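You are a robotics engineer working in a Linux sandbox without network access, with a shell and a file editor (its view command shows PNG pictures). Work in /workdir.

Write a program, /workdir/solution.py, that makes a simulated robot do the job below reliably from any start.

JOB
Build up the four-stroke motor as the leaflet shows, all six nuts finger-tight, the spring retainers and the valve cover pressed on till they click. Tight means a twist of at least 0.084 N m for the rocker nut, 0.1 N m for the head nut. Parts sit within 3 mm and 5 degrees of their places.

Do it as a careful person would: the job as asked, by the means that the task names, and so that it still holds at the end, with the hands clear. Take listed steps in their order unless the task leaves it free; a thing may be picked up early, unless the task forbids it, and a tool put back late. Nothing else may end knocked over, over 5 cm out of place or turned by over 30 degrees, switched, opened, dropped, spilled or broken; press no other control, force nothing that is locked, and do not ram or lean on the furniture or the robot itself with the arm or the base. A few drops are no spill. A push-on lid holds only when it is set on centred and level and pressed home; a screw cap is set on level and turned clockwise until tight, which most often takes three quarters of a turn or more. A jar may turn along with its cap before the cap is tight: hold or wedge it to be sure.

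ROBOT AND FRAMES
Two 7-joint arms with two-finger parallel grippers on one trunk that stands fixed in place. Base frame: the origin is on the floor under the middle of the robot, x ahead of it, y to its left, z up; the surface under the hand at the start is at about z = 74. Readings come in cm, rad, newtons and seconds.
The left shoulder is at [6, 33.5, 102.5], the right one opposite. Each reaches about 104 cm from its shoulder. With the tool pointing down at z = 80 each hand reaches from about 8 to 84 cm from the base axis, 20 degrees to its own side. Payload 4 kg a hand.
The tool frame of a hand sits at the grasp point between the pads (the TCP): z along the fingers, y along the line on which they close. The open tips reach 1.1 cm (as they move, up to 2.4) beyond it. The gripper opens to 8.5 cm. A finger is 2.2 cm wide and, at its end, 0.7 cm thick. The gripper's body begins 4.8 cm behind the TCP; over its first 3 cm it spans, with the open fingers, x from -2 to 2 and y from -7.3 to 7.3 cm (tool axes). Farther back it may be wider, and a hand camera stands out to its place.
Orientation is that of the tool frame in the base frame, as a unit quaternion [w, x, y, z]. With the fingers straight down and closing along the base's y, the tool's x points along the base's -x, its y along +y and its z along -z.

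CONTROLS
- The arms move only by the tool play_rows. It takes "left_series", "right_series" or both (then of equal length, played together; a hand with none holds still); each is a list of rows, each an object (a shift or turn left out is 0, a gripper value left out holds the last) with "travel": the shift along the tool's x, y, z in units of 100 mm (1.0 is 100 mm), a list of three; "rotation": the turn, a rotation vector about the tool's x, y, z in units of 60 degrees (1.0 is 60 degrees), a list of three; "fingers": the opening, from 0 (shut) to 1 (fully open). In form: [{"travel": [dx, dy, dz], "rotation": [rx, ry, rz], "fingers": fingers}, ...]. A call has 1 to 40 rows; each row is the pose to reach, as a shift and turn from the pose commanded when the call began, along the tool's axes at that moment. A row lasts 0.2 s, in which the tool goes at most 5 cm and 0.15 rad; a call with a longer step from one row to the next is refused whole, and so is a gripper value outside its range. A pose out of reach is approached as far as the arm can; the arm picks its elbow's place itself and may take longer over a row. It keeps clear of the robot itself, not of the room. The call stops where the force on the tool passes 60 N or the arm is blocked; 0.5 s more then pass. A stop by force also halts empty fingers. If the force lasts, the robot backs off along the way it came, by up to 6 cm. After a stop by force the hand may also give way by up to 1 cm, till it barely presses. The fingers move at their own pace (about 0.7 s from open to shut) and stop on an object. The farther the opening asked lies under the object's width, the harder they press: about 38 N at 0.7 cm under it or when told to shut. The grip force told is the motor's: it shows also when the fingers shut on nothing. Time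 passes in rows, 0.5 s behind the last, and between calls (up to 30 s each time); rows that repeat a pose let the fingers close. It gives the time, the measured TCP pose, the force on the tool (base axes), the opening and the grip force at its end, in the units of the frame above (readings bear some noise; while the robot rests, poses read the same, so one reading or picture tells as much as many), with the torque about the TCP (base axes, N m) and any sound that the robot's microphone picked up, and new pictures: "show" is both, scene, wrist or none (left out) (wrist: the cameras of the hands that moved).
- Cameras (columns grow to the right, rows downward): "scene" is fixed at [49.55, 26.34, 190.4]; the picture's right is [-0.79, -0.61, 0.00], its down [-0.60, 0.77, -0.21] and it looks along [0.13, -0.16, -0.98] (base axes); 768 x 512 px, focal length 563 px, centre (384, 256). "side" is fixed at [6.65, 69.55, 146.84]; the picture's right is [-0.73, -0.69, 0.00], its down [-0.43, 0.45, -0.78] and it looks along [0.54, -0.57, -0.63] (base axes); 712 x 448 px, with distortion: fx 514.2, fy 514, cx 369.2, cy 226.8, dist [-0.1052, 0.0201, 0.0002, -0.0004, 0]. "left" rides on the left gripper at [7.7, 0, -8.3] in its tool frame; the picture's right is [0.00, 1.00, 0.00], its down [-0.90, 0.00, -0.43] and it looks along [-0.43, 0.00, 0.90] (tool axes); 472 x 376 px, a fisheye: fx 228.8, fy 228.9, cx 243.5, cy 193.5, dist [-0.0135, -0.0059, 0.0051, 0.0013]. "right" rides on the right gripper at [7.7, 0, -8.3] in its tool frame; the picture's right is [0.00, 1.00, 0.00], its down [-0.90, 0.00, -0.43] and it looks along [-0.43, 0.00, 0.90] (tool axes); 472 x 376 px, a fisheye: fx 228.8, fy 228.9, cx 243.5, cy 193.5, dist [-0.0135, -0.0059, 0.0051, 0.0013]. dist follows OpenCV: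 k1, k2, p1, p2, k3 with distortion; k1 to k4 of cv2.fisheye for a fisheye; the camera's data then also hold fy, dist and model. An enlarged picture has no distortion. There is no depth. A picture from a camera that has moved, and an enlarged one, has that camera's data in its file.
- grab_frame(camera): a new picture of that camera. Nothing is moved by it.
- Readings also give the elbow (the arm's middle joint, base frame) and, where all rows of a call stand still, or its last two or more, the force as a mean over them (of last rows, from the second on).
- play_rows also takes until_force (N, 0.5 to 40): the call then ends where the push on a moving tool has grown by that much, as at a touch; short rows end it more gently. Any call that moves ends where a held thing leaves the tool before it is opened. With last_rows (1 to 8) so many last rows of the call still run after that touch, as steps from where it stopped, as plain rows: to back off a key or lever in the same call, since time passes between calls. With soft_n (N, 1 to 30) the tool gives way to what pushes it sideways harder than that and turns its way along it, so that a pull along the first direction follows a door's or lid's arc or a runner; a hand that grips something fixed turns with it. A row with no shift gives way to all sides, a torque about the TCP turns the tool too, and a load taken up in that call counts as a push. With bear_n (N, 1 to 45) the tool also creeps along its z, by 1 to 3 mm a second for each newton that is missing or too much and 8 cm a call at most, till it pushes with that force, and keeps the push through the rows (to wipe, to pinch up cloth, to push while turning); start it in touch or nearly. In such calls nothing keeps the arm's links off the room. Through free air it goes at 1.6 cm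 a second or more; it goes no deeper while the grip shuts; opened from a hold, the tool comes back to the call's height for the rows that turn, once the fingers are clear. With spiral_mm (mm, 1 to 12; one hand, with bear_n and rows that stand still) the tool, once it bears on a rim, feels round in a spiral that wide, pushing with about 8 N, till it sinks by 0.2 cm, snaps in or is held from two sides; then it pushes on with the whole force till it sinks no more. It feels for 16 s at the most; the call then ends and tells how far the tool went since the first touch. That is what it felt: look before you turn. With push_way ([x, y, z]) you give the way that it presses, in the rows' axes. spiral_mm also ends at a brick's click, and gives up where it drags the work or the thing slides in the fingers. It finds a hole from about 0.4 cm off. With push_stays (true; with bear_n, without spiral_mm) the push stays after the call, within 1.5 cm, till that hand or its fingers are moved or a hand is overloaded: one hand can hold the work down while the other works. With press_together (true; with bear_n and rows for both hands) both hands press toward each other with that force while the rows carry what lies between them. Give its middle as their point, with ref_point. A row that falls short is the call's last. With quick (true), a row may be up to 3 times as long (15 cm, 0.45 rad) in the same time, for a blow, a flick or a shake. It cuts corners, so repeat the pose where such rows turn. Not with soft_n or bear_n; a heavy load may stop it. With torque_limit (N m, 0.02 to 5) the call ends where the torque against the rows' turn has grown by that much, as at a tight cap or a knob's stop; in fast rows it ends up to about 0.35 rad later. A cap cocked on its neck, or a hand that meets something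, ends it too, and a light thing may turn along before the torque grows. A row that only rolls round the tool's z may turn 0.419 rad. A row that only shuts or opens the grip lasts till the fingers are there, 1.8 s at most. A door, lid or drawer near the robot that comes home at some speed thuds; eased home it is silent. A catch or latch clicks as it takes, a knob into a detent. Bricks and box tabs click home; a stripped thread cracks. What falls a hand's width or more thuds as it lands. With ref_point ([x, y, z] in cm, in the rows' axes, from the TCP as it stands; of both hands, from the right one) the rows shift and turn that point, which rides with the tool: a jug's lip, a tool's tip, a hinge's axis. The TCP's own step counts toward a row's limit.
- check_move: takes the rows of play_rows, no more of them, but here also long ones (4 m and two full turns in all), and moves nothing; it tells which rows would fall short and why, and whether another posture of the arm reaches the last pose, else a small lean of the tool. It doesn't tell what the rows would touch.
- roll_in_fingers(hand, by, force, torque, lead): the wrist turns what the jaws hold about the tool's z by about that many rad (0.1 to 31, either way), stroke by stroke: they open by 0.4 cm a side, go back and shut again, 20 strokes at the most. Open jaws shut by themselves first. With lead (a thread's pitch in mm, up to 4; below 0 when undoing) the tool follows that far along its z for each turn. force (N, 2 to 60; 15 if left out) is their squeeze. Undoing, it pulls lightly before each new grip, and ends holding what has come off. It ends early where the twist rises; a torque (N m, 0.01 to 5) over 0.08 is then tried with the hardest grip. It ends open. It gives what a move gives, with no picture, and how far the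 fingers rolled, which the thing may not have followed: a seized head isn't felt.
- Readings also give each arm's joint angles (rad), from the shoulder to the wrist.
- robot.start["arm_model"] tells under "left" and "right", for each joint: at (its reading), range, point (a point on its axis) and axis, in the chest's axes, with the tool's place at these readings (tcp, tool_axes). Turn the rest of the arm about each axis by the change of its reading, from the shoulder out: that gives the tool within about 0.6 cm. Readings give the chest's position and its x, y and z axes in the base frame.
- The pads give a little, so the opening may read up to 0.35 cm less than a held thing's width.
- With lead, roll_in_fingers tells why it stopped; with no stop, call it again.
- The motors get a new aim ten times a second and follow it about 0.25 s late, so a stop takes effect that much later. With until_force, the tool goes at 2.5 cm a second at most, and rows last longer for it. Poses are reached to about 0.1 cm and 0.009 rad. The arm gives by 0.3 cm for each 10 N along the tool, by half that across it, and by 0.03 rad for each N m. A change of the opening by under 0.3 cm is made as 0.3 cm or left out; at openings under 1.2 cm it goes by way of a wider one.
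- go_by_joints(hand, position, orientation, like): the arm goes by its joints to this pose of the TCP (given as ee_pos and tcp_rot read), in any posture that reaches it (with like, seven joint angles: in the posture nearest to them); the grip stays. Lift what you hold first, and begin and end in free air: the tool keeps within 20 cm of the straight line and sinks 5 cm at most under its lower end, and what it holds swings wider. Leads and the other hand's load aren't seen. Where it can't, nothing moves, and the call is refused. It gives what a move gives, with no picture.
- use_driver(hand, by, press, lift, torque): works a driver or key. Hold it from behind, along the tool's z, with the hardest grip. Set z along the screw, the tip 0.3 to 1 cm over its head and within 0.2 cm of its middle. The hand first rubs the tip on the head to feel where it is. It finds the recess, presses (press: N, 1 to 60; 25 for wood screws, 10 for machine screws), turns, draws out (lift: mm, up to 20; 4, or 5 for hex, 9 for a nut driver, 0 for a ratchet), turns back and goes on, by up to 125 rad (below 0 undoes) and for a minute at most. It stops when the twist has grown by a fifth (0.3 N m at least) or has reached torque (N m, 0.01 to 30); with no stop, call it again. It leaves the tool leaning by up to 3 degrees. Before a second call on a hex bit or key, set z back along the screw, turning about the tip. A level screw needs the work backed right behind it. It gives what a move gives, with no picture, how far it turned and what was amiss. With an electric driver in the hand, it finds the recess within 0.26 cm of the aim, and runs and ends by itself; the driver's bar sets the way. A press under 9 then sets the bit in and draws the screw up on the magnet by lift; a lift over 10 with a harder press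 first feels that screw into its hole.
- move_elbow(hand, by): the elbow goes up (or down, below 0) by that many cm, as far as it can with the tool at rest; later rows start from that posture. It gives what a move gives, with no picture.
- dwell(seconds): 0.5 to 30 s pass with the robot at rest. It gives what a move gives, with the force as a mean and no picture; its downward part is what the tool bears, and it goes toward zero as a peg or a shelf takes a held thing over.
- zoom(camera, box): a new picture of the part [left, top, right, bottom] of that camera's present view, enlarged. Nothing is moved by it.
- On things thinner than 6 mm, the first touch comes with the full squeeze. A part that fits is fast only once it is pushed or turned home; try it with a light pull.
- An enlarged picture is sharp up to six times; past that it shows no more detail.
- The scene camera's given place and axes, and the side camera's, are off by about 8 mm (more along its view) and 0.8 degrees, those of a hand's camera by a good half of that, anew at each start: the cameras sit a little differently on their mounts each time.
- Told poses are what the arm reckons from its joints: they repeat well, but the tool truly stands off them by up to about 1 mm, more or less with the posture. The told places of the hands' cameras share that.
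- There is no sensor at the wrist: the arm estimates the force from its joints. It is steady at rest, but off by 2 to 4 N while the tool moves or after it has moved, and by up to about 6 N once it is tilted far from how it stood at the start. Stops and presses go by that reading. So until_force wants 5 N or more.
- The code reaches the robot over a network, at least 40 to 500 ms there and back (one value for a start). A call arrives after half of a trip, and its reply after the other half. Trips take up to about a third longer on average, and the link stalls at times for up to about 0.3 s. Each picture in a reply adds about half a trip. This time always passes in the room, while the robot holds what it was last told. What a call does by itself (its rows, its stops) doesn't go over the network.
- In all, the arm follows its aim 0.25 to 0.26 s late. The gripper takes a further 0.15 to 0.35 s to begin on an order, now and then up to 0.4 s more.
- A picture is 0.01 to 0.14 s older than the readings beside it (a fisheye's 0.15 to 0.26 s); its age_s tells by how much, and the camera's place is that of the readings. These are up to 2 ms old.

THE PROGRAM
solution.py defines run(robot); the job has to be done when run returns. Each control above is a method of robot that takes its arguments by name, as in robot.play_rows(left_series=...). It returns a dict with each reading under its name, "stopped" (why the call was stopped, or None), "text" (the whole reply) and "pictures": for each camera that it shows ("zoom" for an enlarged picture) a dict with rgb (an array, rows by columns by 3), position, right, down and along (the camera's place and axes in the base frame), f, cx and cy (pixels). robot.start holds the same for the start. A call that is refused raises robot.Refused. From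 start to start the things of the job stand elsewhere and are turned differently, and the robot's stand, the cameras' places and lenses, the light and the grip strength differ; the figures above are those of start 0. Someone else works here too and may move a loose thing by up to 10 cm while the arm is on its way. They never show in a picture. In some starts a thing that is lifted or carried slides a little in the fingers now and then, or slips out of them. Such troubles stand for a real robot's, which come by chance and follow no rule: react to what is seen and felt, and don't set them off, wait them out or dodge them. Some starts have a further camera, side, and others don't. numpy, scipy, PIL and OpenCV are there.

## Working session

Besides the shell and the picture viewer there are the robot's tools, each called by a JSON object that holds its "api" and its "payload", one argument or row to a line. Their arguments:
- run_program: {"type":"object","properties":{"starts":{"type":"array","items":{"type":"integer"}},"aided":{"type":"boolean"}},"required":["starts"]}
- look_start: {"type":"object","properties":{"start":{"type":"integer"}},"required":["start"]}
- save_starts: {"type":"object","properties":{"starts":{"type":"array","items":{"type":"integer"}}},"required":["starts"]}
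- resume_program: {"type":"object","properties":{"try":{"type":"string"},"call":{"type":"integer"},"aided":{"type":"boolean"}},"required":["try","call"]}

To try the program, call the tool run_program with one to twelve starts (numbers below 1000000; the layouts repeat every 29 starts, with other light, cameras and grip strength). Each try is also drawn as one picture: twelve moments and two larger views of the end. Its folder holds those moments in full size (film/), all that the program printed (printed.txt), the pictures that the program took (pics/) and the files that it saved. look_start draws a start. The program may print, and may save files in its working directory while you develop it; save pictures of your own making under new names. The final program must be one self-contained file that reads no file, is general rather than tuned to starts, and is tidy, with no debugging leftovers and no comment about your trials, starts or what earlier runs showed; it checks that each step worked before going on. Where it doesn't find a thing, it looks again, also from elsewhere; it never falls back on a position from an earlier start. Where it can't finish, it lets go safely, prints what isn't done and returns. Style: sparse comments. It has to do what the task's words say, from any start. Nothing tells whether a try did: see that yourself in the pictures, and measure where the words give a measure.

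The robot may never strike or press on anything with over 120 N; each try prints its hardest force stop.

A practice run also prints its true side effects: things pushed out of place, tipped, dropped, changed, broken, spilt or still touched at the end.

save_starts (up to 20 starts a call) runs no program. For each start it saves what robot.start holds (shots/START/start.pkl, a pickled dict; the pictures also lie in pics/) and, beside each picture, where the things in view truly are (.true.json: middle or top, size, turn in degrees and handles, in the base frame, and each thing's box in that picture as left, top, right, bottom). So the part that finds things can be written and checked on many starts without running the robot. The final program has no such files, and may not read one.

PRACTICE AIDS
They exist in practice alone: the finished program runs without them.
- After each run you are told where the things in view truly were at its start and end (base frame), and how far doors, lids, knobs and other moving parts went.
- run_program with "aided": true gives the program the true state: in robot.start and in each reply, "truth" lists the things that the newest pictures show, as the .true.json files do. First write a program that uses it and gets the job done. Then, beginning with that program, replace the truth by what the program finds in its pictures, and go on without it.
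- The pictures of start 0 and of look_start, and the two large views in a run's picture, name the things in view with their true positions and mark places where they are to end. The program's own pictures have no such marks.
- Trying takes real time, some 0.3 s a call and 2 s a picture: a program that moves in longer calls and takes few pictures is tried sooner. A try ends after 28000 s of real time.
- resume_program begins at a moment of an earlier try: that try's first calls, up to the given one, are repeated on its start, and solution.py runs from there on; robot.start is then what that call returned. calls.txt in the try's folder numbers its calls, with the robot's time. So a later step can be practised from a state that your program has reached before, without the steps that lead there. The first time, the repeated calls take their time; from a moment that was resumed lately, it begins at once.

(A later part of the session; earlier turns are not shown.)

```bash
cd /workdir; cat src/20_view.py src/25_fit.py src/27_detect.py
```

```text
# ---------------------------------------------------------------- pictures

class View:
    """A pinhole picture with its camera's pose."""

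    def __init__(self, rgb, pose, f, centre, tool=None, width=8.5):
        self.rgb, self.pose, self.f, self.centre = rgb, pose, f, np.array(centre, float)
        self.tool, self.width, self.size = tool, width, vec(*rgb.shape[1::-1])

    def pixel(self, points):
        local = (np.asarray(points, float) - self.pose.p) @ self.pose.R
        return self.f * local[..., :2] / np.maximum(local[..., 2:], 0.1) + self.centre

    def on_level(self, pixels, z):
        flat_ray = (np.asarray(pixels, float) - self.centre) / self.f
        ray = np.concatenate([flat_ray, np.ones_like(flat_ray[..., :1])], axis=-1) @ self.pose.R.T
        return self.pose.p + ray * (z - self.pose.p[2]) / np.minimum(ray[..., 2:], -1e-3)

    def shows(self, pixels, border=3):
        return np.all((pixels >= border) & (pixels <= self.size - 1 - border), axis=-1)

    def scale(self, point):
        """Pixels to a cm at this point."""
        return self.f / np.maximum((point - self.pose.p) @ self.pose.R[:, 2], 0.1)

    def sideways(self, points, normals):
        """The way in which each point must move to shift its pixel along the normal."""
        local = (points - self.pose.p) @ self.pose.R
        return np.column_stack([normals, -np.sum(normals * local[:, :2], axis=1) / local[:, 2]]) @ self.pose.R.T

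    @cached_property
    def smooth(self):
        """The picture, evened out, in hundredths."""
        return np.int16(cv2.GaussianBlur(100 * np.sqrt(self.rgb * np.float32(255)), (0, 0), 0.9))

    @cached_property
    def trend(self):
        """The run of the edges at each pixel, as a doubled angle, in hundredths."""
        gx, gy = (cv2.Sobel(self.smooth, cv2.CV_32F, dx, 1 - dx, scale=1 / 800) for dx in (1, 0))
        xx, yy, xy = (np.einsum("ijk,ijk->ij", a, b) for a, b in ((gx, gx), (gy, gy), (gx, gy)))
        doubled = np.dstack([xx - yy, 2 * xy]) / (xx + yy + 12)[..., None]
        return np.int16(np.round(100 * cv2.GaussianBlur(doubled, (0, 0), 0.8)))

    def tint(self):
        """Red over green and green over blue, as logarithms, taken from those of the table's wood."""
        light = np.log(cv2.GaussianBlur(self.rgb.astype(np.float32), (0, 0), 1.2) + 6)
        tint = light[..., :2] - light[..., 1:]
        some = tint[::4, ::4].reshape(-1, 2)
        counts, reds, yellows = np.histogram2d(*some.T, bins=40, range=((0.1, 0.5), (0.15, 0.7)))
        i, j = np.unravel_index(ndimage.gaussian_filter(counts, 1.5).argmax(), counts.shape)
        wood = some[(np.abs(some - (reds[i], yellows[j])) < (0.06, 0.1)).all(axis=1)]
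        return tint - (np.median(wood, axis=0) if len(wood) else np.float32((0.25, 0.35)))

    @cached_property
    def masks(self):
        red, green = cv2.split(self.tint())
        warm, yellow = red + green, green - red
        wood = ((np.abs(yellow) < 0.06) | (warm > 0.2) & (np.abs(yellow) < 0.14)) & (warm > -0.2)
        sigma = 0.25 * self.scale(self.on_level(self.size / 2, TABLE))
        local = cv2.GaussianBlur(np.clip(yellow, -0.06, 0.06), (0, 0), min(sigma, 12))
        pale = (local > 0.024) & (yellow < 0.14) & (np.abs(warm) < 0.25)
        light = cv2.GaussianBlur(self.rgb[..., 0], (0, 0), 1.2)
        dark, glaring = light < 0.3 * np.percentile(light[::4, ::4], 70), light > 235
        foreign = (warm < -0.3) & (green < -0.17) | (red > 0.45) | dark & (warm < -0.1) | (yellow > 0.2) & (warm > 0.1) & ~glaring
        masks = {"grey": (yellow < -0.06) & (red < 0.15) & (warm > -0.8), "blue": (yellow < -0.18) & (warm < -0.65),
                 "brass": (yellow > 0.15) & (red > -0.35), "green": (yellow > 0.25) & (red < -0.35), "red": red > 0.45,
                 "pale": pale, "wood": wood, "foreign": foreign, "crisp": np.hypot(*cv2.split(self.trend)) > 65}
        return {name: np.packbits(mask, axis=1) for name, mask in masks.items()}

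    def mask(self, name):
        return np.unpackbits(self.masks[name], axis=1, count=self.rgb.shape[1]).view(bool)

    def cover(self, things, margin=0.0):
        """The pixels that these (shape, pose) take up."""
        mask = np.zeros(self.rgb.shape[:2], np.uint8)
        for shape, pose in things:
            thickness = int(2 * margin * min(self.scale(pose(shape.centre)), 200))
            for body in shape.bodies:
                hull = cv2.convexHull(np.clip(self.pixel(pose(body)), -9000, 9000).round().astype(np.int32))
                cv2.fillConvexPoly(mask, hull, 1)
                if thickness:
                    cv2.polylines(mask, [hull], True, 1, thickness)
        return mask > 0

    @property
    def hand(self):
        return finger_shape(round(self.width, 1)), self.tool

    @staticmethod
    def sample(image, pixels):
        shape = pixels.shape[:-1]
        u = pixels.reshape(-1, 2).astype(np.float32)
        count = len(u)
        u = np.pad(u, ((0, -count % 1024 if count else 1024), (0, 0))).reshape(-1, 1024, 2)
        out = cv2.remap(image, u[..., 0], u[..., 1], cv2.INTER_LINEAR, borderMode=cv2.BORDER_REPLICATE)
        return out.reshape(-1, image.shape[2])[:count].reshape(*shape, image.shape[2]) / np.float32(100)

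    def project(self, points, tangents):
        pixels = self.pixel(points)
        along = unit(self.pixel(points + 0.01 * tangents) - pixels)
        return pixels, np.stack([-along[..., 1], along[..., 0]], axis=-1)

    def edge_offsets(self, pixels, normals, reach):
        """How far along each normal the best edge lies, and how strong it is."""
        steps = np.arange(-reach - 1.5, reach + 1.51, 0.5)
        profile = self.sample(self.smooth, pixels[:, None] + steps[:, None] * normals[:, None])
        slope = np.linalg.norm(profile[:, 3:] - profile[:, :-3], axis=2) / 1.5
        steps = steps[:-3] + 0.75
        inner = slope[:, 1:-1]
        peak = (inner >= slope[:, 2:]) & (inner > slope[:, :-2])
        merit = peak * np.sqrt(inner) * np.exp(-0.5 * (steps[1:-1] / reach) ** 2)
        k, i = merit.argmax(axis=1) + 1, np.arange(len(pixels))
        a, b, c = slope[i, k - 1], slope[i, k], slope[i, k + 1]
        return steps[k] + 0.25 * (a - c) / np.minimum(a - 2 * b + c, -1e-6), b * (merit.max(axis=1) > 0)


def merge(tiles, centre, half):
    """One picture, looking straight down, from tiles that were taken at the same pose."""
    eye = tiles[0].pose.p
    f = float(np.mean([t.f for t in tiles]))
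    per_cm = f / (eye[2] - TABLE)
    size = int(2 * half * per_cm)
    axes = np.column_stack([-EY, -EX, -UP])
    middle = size / 2 - per_cm * ((centre - eye) @ axes)[:2]
    whole = View(np.zeros((size, size, 3), np.uint8), Pose(eye, axes), f, middle, tiles[0].tool, tiles[0].width)
    corners = np.float32([(0, 0), (size, 0), (size, size), (0, size)])
    total, weight = np.zeros((size, size, 3), np.float32), np.zeros((size, size), np.float32)
    for tile in tiles:
        warp = cv2.getPerspectiveTransform(np.float32(tile.pixel(whole.on_level(corners, TABLE))), corners)
        inside = np.minimum.outer(*(np.minimum(np.arange(n), np.arange(n)[::-1]) for n in tile.rgb.shape[:2]))
        colour, share = (cv2.warpPerspective(np.float32(image), warp, (size, size))
                         for image in (tile.rgb, np.clip((inside - 1) / 30, 0, 1) ** 2))
        both = (share > 0.05) & (weight > 0.05)
        if both.sum() > 200:
            colour *= np.median((total[both] / weight[both, None] + 1) / (colour[both] + 1), axis=0)
        total += colour * share[..., None]
        weight += share
    whole.rgb = np.uint8(np.minimum(total / np.maximum(weight, 1e-6)[..., None], 255))
    return whole


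# ---------------------------------------------------------------- finding shapes in pictures

def visible(view, shape, pose, screens=(), most=2000):
    """The shape's edges that the view shows, as points, pixels and normals. Screens: (shape, pose) in the way."""
    points, tangents = shape.outline(pose.inv()(view.pose.p), most)
    points, tangents = pose(points), tangents @ pose.R.T
    pixels, normals = view.project(points, tangents)
    keep = view.shows(pixels) & (np.abs(np.sum(tangents * unit(points - view.pose.p), axis=1)) < 0.97)
    for other, place in screens:
        keep &= ~other.hides(place.inv()(points), place.inv()(view.pose.p), 0.04)
    return points[keep], pixels[keep], normals[keep]


def fit(sights, pose, slack, axes=np.eye(3), reach=0.4, pivot=None, prior=None):
    """Draws a pose onto the edges of sights (view, shape, screens); slack is its likely error along and about the axes."""
    prior = prior or pose
    pivot = sights[0][1].centre if pivot is None else pivot
    stiffness = np.maximum(slack, 1e-4) ** -2.0
    finest = 2.5 / sights[0][0].scale(pose(sights[0][1].centre))
    for span in [*np.geomspace(max(reach, finest), finest, 5), finest]:
        centre, rows, offsets, weights = pose(pivot), [], [], []
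        for view, shape, screens in sights:
            points, pixels, normals = visible(view, shape, pose, screens)
            found, strength = view.edge_offsets(pixels, normals, span * view.scale(pose(shape.centre)))
            way = view.sideways(points, normals)
            rows.append(np.hstack([way @ axes, np.cross(points - centre, way) @ axes]))
            offsets.append(found / view.scale(points))
            weights.append(strength / (strength + 3))
        rows, offsets, weights = map(np.concatenate, (rows, offsets, weights))
        drift = np.concatenate([(centre - prior(pivot)) @ axes, rotvec(pose.R @ prior.R.T) @ axes])
        step = np.zeros(6)
        for scale in span * vec(1, 0.6, 0.4, 0.4):
            w = weights / (1 + ((offsets - rows @ step) / scale) ** 2) ** 2 * 30 / (weights.sum() + 10) / (0.015 + span / 5) ** 2
            step = np.linalg.solve(rows.T * w @ rows + np.diag(stiffness), rows.T @ (w * offsets) - stiffness * drift)
        pose = pose.turned(turn(axes @ step[3:]), centre).moved(axes @ step[:3])
    return pose


def agreement(view, shape, pose, screens=()):
    """How well the shape's edges are matched, from 0 to 1, and how many of them are in sight."""
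    _, pixels, normals = visible(view, shape, pose, screens)
    if len(pixels) < 8:
        return 0.0, len(pixels)
    grain = max(1.0, 0.025 * view.scale(pose.p))
    bearing = normals @ (1, 1j)
    trend = view.sample(view.trend, pixels[:, None] + grain * vec(-1, 0, 1)[:, None] * normals[:, None]) @ (1, 1j)
    return float(np.mean((trend * bearing.conj()[:, None] ** 2).real.max(axis=1))), len(pixels)


def search(view, shape, poses, radius, grain, screens=(), pivot=None):
    """Slides each of the poses about within the radius; gives (score, pose), best first."""
    pivot = shape.centre if pivot is None else pivot
    per_cm = view.scale(poses[0](pivot))
    stride = max(1, int(grain * per_cm))
    trend = cv2.GaussianBlur(view.trend, (0, 0), 0.8 * np.sqrt(stride ** 2 - 0.9))[::stride, ::stride]
    trend = (trend / np.float32(100)).view(np.complex64)[..., 0]
    n = int(np.ceil(radius * per_cm / stride))
    windows = np.lib.stride_tricks.sliding_window_view(np.pad(trend, n), (2 * n + 1, 2 * n + 1))
    found = []
    for pose in poses:
        _, pixels, normals = visible(view, shape, pose, screens, 300)
        if len(pixels) < 8:
            continue
        u, v = np.minimum(np.round(pixels / stride).astype(int), np.array(trend.shape[::-1]) - 1).T
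        score = np.tensordot(np.complex64(normals @ (1, -1j)) ** 2, windows[v, u], 1).real / (len(pixels) + 20)
        shift = (np.array(np.unravel_index(score.argmax(), score.shape))[::-1] - n) * stride
        centre = pose(pivot)
        found.append((float(score.max()), pose.moved(view.on_level(view.pixel(centre) + shift, centre[2]) - centre)))
    return sorted(found, key=lambda item: -item[0])


ON_TABLE = vec(0.5, 0.5, 0.01, 0.002, 0.002, 0.2)


def spots(view, kind, taken):
    """Places on the table where a patch of the kind's colour and size lies amid wood, with their merit."""
    height = TABLE + kind.resting(kind.laid_out)(kind.shape.centre)[2]
    r = kind.size * view.f / (view.pose.p[2] - height)
    shrink = max(1, int(r / 4))

    def blurred(mask, sigma):
        return ndimage.gaussian_filter(cv2.blur(np.float32(mask), (shrink, shrink))[::shrink, ::shrink], sigma * r / shrink)

    patch = blurred(view.mask(kind.colour) & ~taken, 0.6)
    merit = patch * blurred(view.mask("wood") & ~taken, 1.6) / (blurred(~taken, 1.6) + 0.01)
    merit *= np.minimum(1, blurred(view.mask("crisp") & ~taken, 1.0) * r / 4)
    peaks = np.argwhere((patch == ndimage.maximum_filter(patch, int(2 * r / shrink) + 1)) & (merit > 0.08))
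    inner = [np.clip(np.min([u, v, len(patch) - v, patch.shape[1] - u]) * shrink / r, 0.3, 1) for v, u in peaks]
    return [(merit[v, u] * share, view.on_level(vec(u, v) * shrink, height)) for (v, u), share in zip(peaks, inner)]


def rating(view, part, screens):
    """How well edges and colour bear the part out in this view, from 0 to 1."""
    inside, hidden = view.cover([part.body]), view.cover(screens, 0.1)
    around = view.cover([part.body], 0.8) & ~view.cover([part.body], 0.3) & ~hidden
    colour = view.mask(part.kind.colour)
    share, halo = (colour[mask].sum() / (mask.sum() + 1) for mask in (inside & ~hidden, around))
    return agreement(view, *part.body, screens)[0] * np.interp(share, (0, 0.3), (0.55, 1)) * (1 - 0.7 * halo)


def in_sight(view, part, screens):
    whole = len(part.kind.shape.outline(part.pose.inv()(view.pose.p))[0])
    return len(visible(view, *part.body, screens)[0]) / whole


def judge(part, views, screens):
    """Refines the part's pose on all views that show it, and rates it."""
    shares = np.array([in_sight(view, part, screens + [view.hand]) for view in views])
    best = [i for i in np.argsort(-shares)[:3] if shares[i] > max(0.3, 0.6 * shares.max())]
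    sights = [(views[i], part.kind.shape, screens + [views[i].hand]) for i in best]
    if sights:
        part.pose = fit(sights, part.pose, ON_TABLE, reach=0.3)
        own = [Part(part.kind, fit([sight], part.pose, vec(0.2, 0.2, 0.02, 0, 0, 0.01), reach=0.25)) for sight in sights]
        ratings = [rating(view, seen, hiding) for seen, (view, _, hiding) in zip(own, sights)]
        part.quality = float((np.mean(ratings) + max(ratings)) / 2 * min(1, 0.3 + shares.max()))
    return part


def candidates(views, kind, known, fallen=False):
    """All that might be a part of this kind on the table, apart from what is known."""
    screens = [part.body for part in known]
    offers = [(merit, spot, view) for view in views for merit, spot in spots(view, kind, view.cover(screens + [view.hand], 0.12))]
    grain, tried, found = np.clip(0.03 * kind.shape.radius, 0.07, 0.2), [], []
    for _, spot, view in sorted(offers, key=lambda offer: -offer[0]):
        if len(tried) >= (24 if kind in LARGE else 3 * kind.count + 8) or kind in LARGE and any(part.quality > 0.6 for part in found):
            break
        if spot[0] > 95 or any(norm(spot - other) < 0.3 * kind.size + 0.3 for other in tried):
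            continue
        tried.append(spot)
        near = [part.body for part in known if norm(part.centre - spot) < part.kind.shape.radius + kind.shape.radius + 6]
        showing = [v for v in views if v.shows(v.pixel(spot), -50)]
        for attitude in (kind.laid_out,) + kind.fallen * fallen:
            best = search(view, kind.shape, kind.guesses(spot, attitude, grain), 0.4 + 0.6 * kind.size, grain, near + [view.hand])
            best = [pose for score, pose in best if score > 0.07]
            turned_round = [pose for pose in best if norm(rotvec(pose.R.T @ best[0].R)) > 1.2]
            found += [judge(Part(kind, pose), showing, near) for pose in best[:1] + turned_round[:1]]
    return found


def overlap(a, b):
    return any(p.kind.shape.hides(p.pose.inv()([q.centre - 3 * UP]), p.pose.inv()(q.centre + 50 * UP), 0.2)[0] for p, q in ((a, b), (b, a)))


def detect(views, wanted, known, doubts=(), fallen=False):
    """The best candidates for the wanted kinds; a kind is listed as often as it is wanted."""
    wanted, found = list(wanted), []
    for group in ([BLOCK], [HEAD], [GASKET], [COVER], [PLATE], [HOLDER, PEG_STAND], SMALL + (ROD,) * fallen):
        offers = [part for kind in group if kind in wanted for part in candidates(views, kind, known + found, fallen)]
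        for part in offers:
            part.quality -= 0.12 * sum(other.kind is part.kind and norm(other.centre - part.centre) < 1 for other in doubts)
        for part in sorted(offers, key=lambda part: -part.quality):
            if part.kind in wanted and part.quality > 0.25 and not any(overlap(part, other) for other in known + found):
                wanted.remove(part.kind)
                found.append(part)
    return found
```

```bash
cd /workdir; cat src/30_arm.py src/40_terrain.py src/50_plan.py
```

```text
# ---------------------------------------------------------------- one arm

UPPER, FORE, HAND = 42.1, 31.4, 31.0
SPAN = 72.6
ELBOW_UP = [-0.55, 0.35, -0.5, 1.6, 0.15, 1.3, 1.5]


def camera_pose(picture):
    axes = np.array([picture["right"], picture["down"], picture["along"]], float).T
    return Pose(picture["position"], turn(rotvec(axes)))


def between(a, b, stride=4.5, swing=0.14):
    """Poses that lead from a to b, a row apart."""
    spin = rotvec(a.R.T @ b.R)
    n = int(max(1, np.ceil(norm(b.p - a.p) / stride), np.ceil(norm(spin) / swing)))
    return [Pose(a.p + (b.p - a.p) * i / n, a.R @ turn(spin * i / n)) for i in range(1, n + 1)]


def lean(pose):
    """The turn that takes a tool from straight down to this pose's slant."""
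    return rotvec(tipping(-UP, pose.R[:, 2]))


def mount_error(views):
    """How the camera sits off its given place, from pictures of the pads at several openings."""
    tool, camera = views[0].tool, views[0].pose
    sights = [(view, pads_shape(round(view.width, 2)), ()) for view in views]
    guesses = [tool.moved(depth * camera.R[:, 2]) for depth in np.linspace(-1.5, 1.5, 7)]
    fits = []
    for _, pads in search(views[1], sights[1][1], guesses, 1.4, 0.04) + search(views[2], sights[2][1], guesses, 1.4, 0.04):
        for reach in (0.35, 0.2):
            pads = fit(sights, pads, vec(0.4, 0.4, 0.5, 0.008, 0.008, 0.008), reach=reach, pivot=tool.inv()(camera.p), prior=tool)
        fits.append((np.mean([agreement(view, shape, pads)[0] for view, shape, _ in sights]), pads))
    quality, pads = max(fits, key=lambda item: item[0])
    return quality, camera.inv() @ tool @ pads.inv() @ camera


class Arm:
    def __init__(self, robot, side):
        self.robot, self.side = robot, side
        self.sign = 1 if side == "left" else -1
        self.shoulder = np.array(robot.start["chest position"]) + robot.start["arm_model"][side]["point"][1]
        self.note(robot.start)
        self.lens = robot.start["pictures"][side]
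        self.mount = self.pose.inv() @ camera_pose(self.lens)
        self.mount_error = Pose()
        self.home = Pose((40, 46 * self.sign, 106), downward(np.pi))

    def note(self, reply, aim=None):
        def reading(name):
            return np.array(reply[f"{self.side}_{name}"], float)

        self.pose = Pose(reading("ee_pos"), Rotation.from_quat(np.roll(reading("tcp_rot"), -1)).as_matrix())
        self.force, self.width = reading("ft_force"), float(reading("grip_width"))
        self.text, self.stopped = reply["text"], reply["stopped"]
        self.aim = aim if aim and "is now the measured" not in self.text and self.is_at(aim, 1.5) else self.pose
        if "left the tool" in (self.stopped or ""):
            raise Lost("the part slipped out")

    def is_at(self, pose, within=0.3):
        return norm(pose.p - self.pose.p) < within and norm(rotvec(pose.R.T @ self.pose.R)) < 0.04

    def posture(self, pose):
        """With the elbow up: the shoulder's distance from the wrist, and the wrist's bend and roll."""
        z = pose.R[:, 2]
        out = pose.p - HAND * z - self.shoulder
        span = norm(out)
        along = min((UPPER ** 2 - FORE ** 2 + span ** 2) / (2 * span), UPPER - 0.1)
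        elbow = out * along / span + unit(UP - out * out[2] / span ** 2) * np.sqrt(UPPER ** 2 - along ** 2)
        forearm = unit(out - elbow)
        hinge = unit(np.cross(UP, out))
        bend = np.cross(forearm, z)
        roll = np.arctan2(-bend @ pose.R[:, 0], -bend @ pose.R[:, 1])
        return span, np.arccos(forearm @ z) * np.sign(bend @ hinge), roll

    def within_reach(self, pose, pivot=None):
        """The pose, leant toward the shoulder about the pivot as far as the arm's length asks for."""
        axis = unit(np.cross(pose.p - self.shoulder, UP))
        for _ in range(100):
            if norm(pose.p - HAND * pose.R[:, 2] - self.shoulder) <= SPAN:
                break
            pose = pose.turned(turn(0.005 * axis), pivot)
        return pose

    def route(self, *corners, fineness=1):
        """Poses from corner to corner; the hand turns the way round that the wrist allows."""
        def yaw(pose):
            plain = heading(-(turn(lean(pose)).T @ pose.R)[:, 0])
            rough = np.pi + heading(pose.p - self.shoulder) - self.posture(pose)[2]
            return rough + wrap(plain - rough)

        path = []
        for a, b in zip(corners, corners[1:]):
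            (lean_a, lean_b), (yaw_a, yaw_b) = map(lean, (a, b)), map(yaw, (a, b))
            n = fineness * int(np.ceil(max(0.1, norm(b.p - a.p) / 4.0, np.hypot(norm(lean_b - lean_a), yaw_b - yaw_a) / 0.13)))
            path += [Pose(a.p + t * (b.p - a.p), turn(lean_a + t * (lean_b - lean_a)) @ downward(yaw_a + t * (yaw_b - yaw_a)))
                     for t in np.arange(1, n + 1) / n]
        return path

    def play(self, path, width=None, **options):
        grip = {} if width is None else {"fingers": float(np.clip(width / 8.5, 0, 1))}
        rows = [{"travel": (step.p / 10).tolist(), "rotation": (rotvec(step.R) * 3 / np.pi).tolist(), **grip}
                for step in (self.aim.inv() @ pose for pose in path)]
        reply = self.robot.play_rows(**{f"{self.side}_series": rows}, **options)
        self.note(reply, None if reply["stopped"] or "bear_n" in options else path[-1])

    def settle(self):
        for _ in range(5):
            before = self.pose
            self.note(self.robot.dwell(seconds=0.5), self.aim)
            if norm(self.pose.p - before.p) < 0.06:
                break
        if not self.is_at(self.aim, 0.12):
            self.aim = Pose(self.pose.p, self.aim.R)

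    def follow(self, path, width=None):
        """Plays a path of any length, and takes it up again where the arm lags behind."""
        goal, stalls = path[-1], 0
        while stalls < 3:
            self.play((path + [goal])[:40], width)
            if self.stopped:
                break
            if self.aim is goal:
                return
            gaps = [norm(pose.p - self.aim.p) + 10 * norm(rotvec(pose.R.T @ self.aim.R)) for pose in path[:40]]
            reached = int(np.argmin(gaps))
            stalls += reached < 38
            path = between(self.aim, path[reached])[:-1] + path[reached:]
        raise Trouble(f"the {self.side} arm did not get through")

    def move(self, pose, width=None, stride=4.5):
        self.follow(between(self.aim, pose, stride), width)

    def fingers(self, width):
        self.play([self.aim], width)

    def feel(self, pose, stride, force=6):
        """Goes toward the pose, and tells whether it met something on the way."""
        way = unit(pose.p - self.aim.p)
        for attempt in range(8):
            start, aim, path = self.pose, self.aim, between(self.aim, pose, stride)
            self.play(path[:40], until_force=force)
            if "on the row's line" in self.text:
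                self.aim = Pose(aim.p + way * ((self.pose.p - aim.p) @ way), pose.R)
            if self.stopped and attempt and (self.pose.p - start.p) @ way < 0.1:
                return True
            if not self.stopped and len(path) <= 40:
                break
        return bool((pose.p - self.pose.p) @ way > 0.13)

    def unfold(self, pose):
        """Goes by the joints into the elbow-up posture."""
        quaternion = np.roll(Rotation.from_matrix(pose.R).as_quat(), 1).tolist()
        self.note(self.robot.go_by_joints(hand=self.side, position=pose.p.tolist(), orientation=quaternion, like=ELBOW_UP), pose)

    def pixel(self, points):
        """Where points show in the hand camera's wide picture."""
        local = (self.pose @ self.mount @ self.mount_error).inv()(points)
        side = np.linalg.norm(local[:, :2], axis=1) + 1e-9
        angle = np.arctan2(side, local[:, 2])
        bent = angle * np.polyval([*self.lens["dist"][::-1], 1], angle ** 2)
        return local[:, :2] * (bent / side)[:, None] * (self.lens["f"], self.lens["fy"]) + (self.lens["cx"], self.lens["cy"])

    def zoom(self, points):
        """An enlarged picture that takes in these points."""
        pixels, size = self.pixel(np.array(points, float)), vec(*self.lens["rgb"].shape[1::-1])
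        low = np.clip(np.floor(pixels.min(axis=0)), 0, size - 24)
        high = np.clip(np.ceil(pixels.max(axis=0)), low + 24, size)
        picture = self.robot.zoom(camera=self.side, box=[int(v) for v in (*low, *high)])["pictures"]["zoom"]
        return View(picture["rgb"], camera_pose(picture) @ self.mount_error, picture["f"],
                    (picture["cx"] - 0.5, picture["cy"] - 0.5), self.pose, self.width)

    def look(self, centre, radius):
        axes = (self.pose @ self.mount).R.T[:2]
        return self.zoom(centre + radius * np.vstack([axes, -axes]))

    def overview(self, x, y, half):
        """A sharp picture of a square of the table."""
        centre, cross = vec(x, y, TABLE), (half / 2 + 1) * np.array([EX, -EX, EY, -EY])
        return merge([self.zoom(centre + half / 2 * vec(dx, dy, 0) + cross) for dx, dy in ((-1, -1), (-1, 1), (1, 1), (1, -1))], centre, half)

    def calibrate(self):
        self.mount_error, views = Pose(), []
        self.settle()
        for width in (8.5, 5.0, 2.0):
            self.fingers(width)
            y = width / 2 + 1.2
            views.append(self.zoom(self.pose([(1.1, y, -2.8), (1.1, -y, -2.8), (-1.1, 0, -2.6), (1.1, 0, 3.2)])))
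        quality, self.mount_error = mount_error(views)
        return quality > 0.7


# ---------------------------------------------------------------- what stands in the way

CORNER, EXTENT, CELL = vec(20, -76), vec(90, 156), 0.1
MARGINS = (0.0, 0.1, 0.3, 0.6, 1.0, 1.6)
CEILING = 29.0


def lean_boards(top, cell):
    """What is tall and has a long, straight foot is a leaflet, and those lean back by 30 degrees."""
    x = cell * np.arange(len(top))[:, None]
    deep = ndimage.binary_opening(top > 0, np.ones((int(9 / cell), 1)))
    foot = np.where(deep.any(axis=0), cell * deep.argmax(axis=0), np.nan)
    span = int(18 / cell)
    for first in range(0, len(foot) - span):
        line = np.median(foot[first:first + span])
        on_line = np.abs(foot - line) < 0.5
        if on_line[first:first + span].mean() > 0.85:
            near = (np.abs(np.arange(len(foot)) - first - span / 2) < span / 2 + 3 / cell) & (foot > line - 0.5)
            top[:, near] = np.minimum(top[:, near], np.where(x < line - 0.5, CEILING, 1.5 + (x - line) / np.tan(np.pi / 6)))
    return top


def clutter_map(views, bodies):
    """Heights of all that is neither table nor one of the bodies: what is left once the rays to bare wood are cut out."""
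    cell, states = 3 * CELL, []
    for view in views:
        odd = np.uint8(view.mask("foreign") & ~view.cover(bodies, 0.45))
        odd = cv2.morphologyEx(cv2.morphologyEx(odd, cv2.MORPH_OPEN, np.ones((5, 5))), cv2.MORPH_CLOSE, np.ones((13, 13)))
        states.append((1 + odd) * ~(view.cover([view.hand], 0.3) | (view.rgb.max(axis=2) == 0)))
    top = np.zeros((EXTENT / cell).round().astype(int), np.float32)
    solid = np.ones(top.shape, bool)
    for height in [*np.arange(0.5, 4, 0.5), *np.arange(4, CEILING + 0.1)]:
        clear, seen = np.zeros((2, *top.shape), np.uint8)
        for view, state in zip(views, states):
            first, right, below = view.pixel(level(CORNER + cell * vec((0.5, 0.5), (0.5, 1.5), (1.5, 0.5)), TABLE + height))
            layer = cv2.warpAffine(state, np.column_stack([right - first, below - first, first]), top.shape[::-1],
                                   flags=cv2.INTER_NEAREST | cv2.WARP_INVERSE_MAP)
            clear |= layer == 1
            seen += layer == 2
        spread = ndimage.binary_dilation(solid, iterations=2) & (seen > 1) & (3 < height < 14)
        solid = (solid & ((seen > 0) | (height > 0.5)) | spread) & (clear == 0)
        top[solid] = height + 0.5
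    return lean_boards(cv2.morphologyEx(top, cv2.MORPH_OPEN, np.ones((3, 3))), cell)


class Terrain:
    """Heights over the table, as they are and widened by each of the margins."""

    def __init__(self, clutter, parts):
        height = np.int16(100 * clutter).repeat(3, axis=0).repeat(3, axis=1)
        bodies = sorted((part.pose(body) for part in parts for body in part.kind.shape.bodies), key=lambda body: body[:, 2].max())
        drawn = np.zeros_like(height)
        for body in bodies:
            outline = cv2.convexHull(np.int32(((body[:, :2] - CORNER) / CELL - 0.5)[:, ::-1] * 16))
            cv2.fillConvexPoly(drawn, outline, 100 * float(body[:, 2].max() - TABLE), shift=4)
        height = np.maximum(height, drawn)
        self.layers = [height]
        for i in range(1, round(MARGINS[-1] / CELL) + 1):
            height = cv2.dilate(height, cv2.getStructuringElement((cv2.MORPH_RECT, cv2.MORPH_CROSS)[i % 2], (3, 3)))
            if np.isclose(MARGINS, i * CELL).any():
                self.layers.append(height)

    def depth(self, points, layer):
        """How far the points would have to rise to be clear."""
        i, j = np.clip((points[:, :2] - CORNER) / CELL, 0, vec(*self.layers[0].shape) - 1).astype(int).T
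        return float(np.max(self.layers[layer][i, j] / 100 + TABLE - points[:, 2]))

    def room(self, tool, width):
        """The number of margins that the hand keeps in this pose; 0 where it touches."""
        fingers, wrist = tool(finger_shape(round(width, 1)).skin), tool(wrist_shape().skin)
        for layer in range(len(MARGINS) - 1):
            if self.depth(fingers, layer) > -0.04 or self.depth(wrist, min(layer + 3, len(MARGINS) - 1)) > -0.4:
                return layer
        return len(MARGINS) - 1

    def free_spots(self, radius):
        """Bare places on the table that both arms reach with ease, best first."""
        distance = cv2.distanceTransform(np.uint8(self.layers[0] == 0), cv2.DIST_L2, 3) * CELL
        spots = np.array([(x, y) for x in np.arange(38, 57, 2.0) for y in np.arange(-24, 25, 2.0)])
        room = distance[tuple(((spots - CORNER) / CELL).astype(int).T)] - radius
        merit = np.minimum(room, 8) - 0.08 * np.linalg.norm(spots - (50, 0), axis=1)
        return [spots[i] for i in np.argsort(-merit) if room[i] > 1]


# ---------------------------------------------------------------- choosing an arm and a hold

SLANTS = (0, 2, 4, 6, 9, 12, 16, 20, 25, 30, 35, 40, 45)
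CRAMPED = (np.inf, 5.0, 2.0, 0.8, 0.3, 0.0)


@dataclass
class Plan:
    cost: float
    arm: Arm
    grip: Grip
    hold: Pose
    start: Pose
    goal: Pose


def slant(pose):
    return float(np.degrees(np.arccos(np.clip(abs(pose.R[2, 2]), 0, 1))))


def holds(part, goal):
    """Tool poses in the part's frame that keep the pads off the ground, where it lies and where it is to go."""
    upright = part.pose.R[2, 2] > 0.9
    offsets = np.array([(x, 0, z) for x in np.arange(-0.95, 0.96, 0.05) for z in np.arange(0.1, 1.21, 0.05)])
    for grip in part.kind.grips:
        if grip.turning == upright and goal.R[2, 2] > 0.9 or not grip.turning and goal.R[2, 2] < 0.9:
            continue
        floors = [(part.pose.R[2], TABLE + 0.1 - part.pose.p[2]),
                  (UP, grip.floor) if goal.R[2, 2] > 0.9 else (goal.R[2], TABLE + 0.15 - goal.p[2])]
        angles = range(-180, 180, 5) if grip.turning else sorted({side * a for a in SLANTS for side in (-1, 1)})
        for flip, angle in itertools.product((0, np.pi), angles):
            R = downward(grip.yaw + flip, np.radians(angle))
            tips = grip.centre + offsets @ R.T
            fits = np.all([tips @ up - 1.1 * abs(R[:, 0] @ up) > floor - 1e-3 for up, floor in floors], axis=0)
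            bite = np.minimum(offsets[:, 2], 1.1 - np.abs(offsets[:, 0]))
            merit = np.where(fits, bite - 0.1 * np.abs(offsets[:, 0]) + 0.01 * offsets[:, 2], -9)
            if merit.max() > 0 and max(R[:, 2] @ up for up, _ in floors) < -0.5:
                yield grip, Pose(tips[merit.argmax()] - R[:, 2] * tip_depth(grip.width), R), 0.3 / bite[merit.argmax()]


def strain(arm, tool, rise, best_roll=0.0):
    """The cost of a tool pose for the arm, which must also be able to rise from it."""
    span = norm(tool.p + rise * UP - HAND * tool.R[:, 2] - arm.shoulder)
    if span > SPAN:
        return np.inf
    near, bend, roll = arm.posture(tool)
    if near < 34 or not 0.35 < bend < 1.95 or abs(roll) > 2.7:
        return np.inf
    return (slant(tool) / 18) ** 2 + 0.12 * max(0, span - 66) + 0.1 * (roll - best_roll) ** 2 + 2 * max(0, abs(bend - 1.2) - 0.5)


def alike(pose, period):
    if pose.R[2, 2] < 0.9:
        return [pose]
    return [pose @ flat(0, 0, 0, yaw) for yaw in np.arange(0, 2 * np.pi - 0.01, period or np.pi / 12)]


def choose(arms, terrain, part, goals, rise, final, best_roll=0.0):
    """The best way to take the part and bring it to one of the goals, or None."""
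    def best(ranked, arm, hold, width, limit):
        choice = (limit, None)
        for cost, pose in ranked:
            if cost >= choice[0]:
                break
            tool = pose @ hold
            sight = np.linspace(tool(arm.mount.p), pose(part.kind.shape.centre), 12)[:-3]
            cost += CRAMPED[terrain.room(tool, width)] + 2.5 * (terrain.depth(sight, 2) > 0)
            choice = min(choice, (cost, pose), key=lambda item: item[0])
        return choice

    def rank(arm, poses, hold, *needs):
        return sorted(((strain(arm, pose @ hold, *needs), pose) for pose in poses), key=lambda item: item[0])

    options, starts = [], alike(part.pose, part.kind.period)
    for (grip, hold, cost), arm in itertools.product(holds(part, goals[0]), arms):
        if slant(goals[0] @ hold) < (grip.slant + 0.5 if final or part.kind in (GASKET, HEAD) else 60):
            at_start, at_goal = rank(arm, starts, hold, 4.0 if part.kind is ROD else 2.0), rank(arm, goals, hold, rise, best_roll)
            options.append((cost + at_start[0][0] + at_goal[0][0], cost, arm, grip, hold, at_start, at_goal))
    plan = Plan(np.inf, *[None] * 5)
    for bound, cost, arm, grip, hold, at_start, at_goal in sorted(options, key=lambda option: option[0]):
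        if bound >= plan.cost:
            break
        start_cost, start = best(at_start, arm, hold, grip.width + grip.gap, plan.cost - cost - at_goal[0][0])
        goal_cost, goal = best(at_goal, arm, hold, grip.width + 0.6, plan.cost - cost - start_cost) if start else (0, None)
        if goal:
            plan = Plan(cost + start_cost + goal_cost, arm, grip, hold, start, goal)
    return plan if plan.arm else None
```

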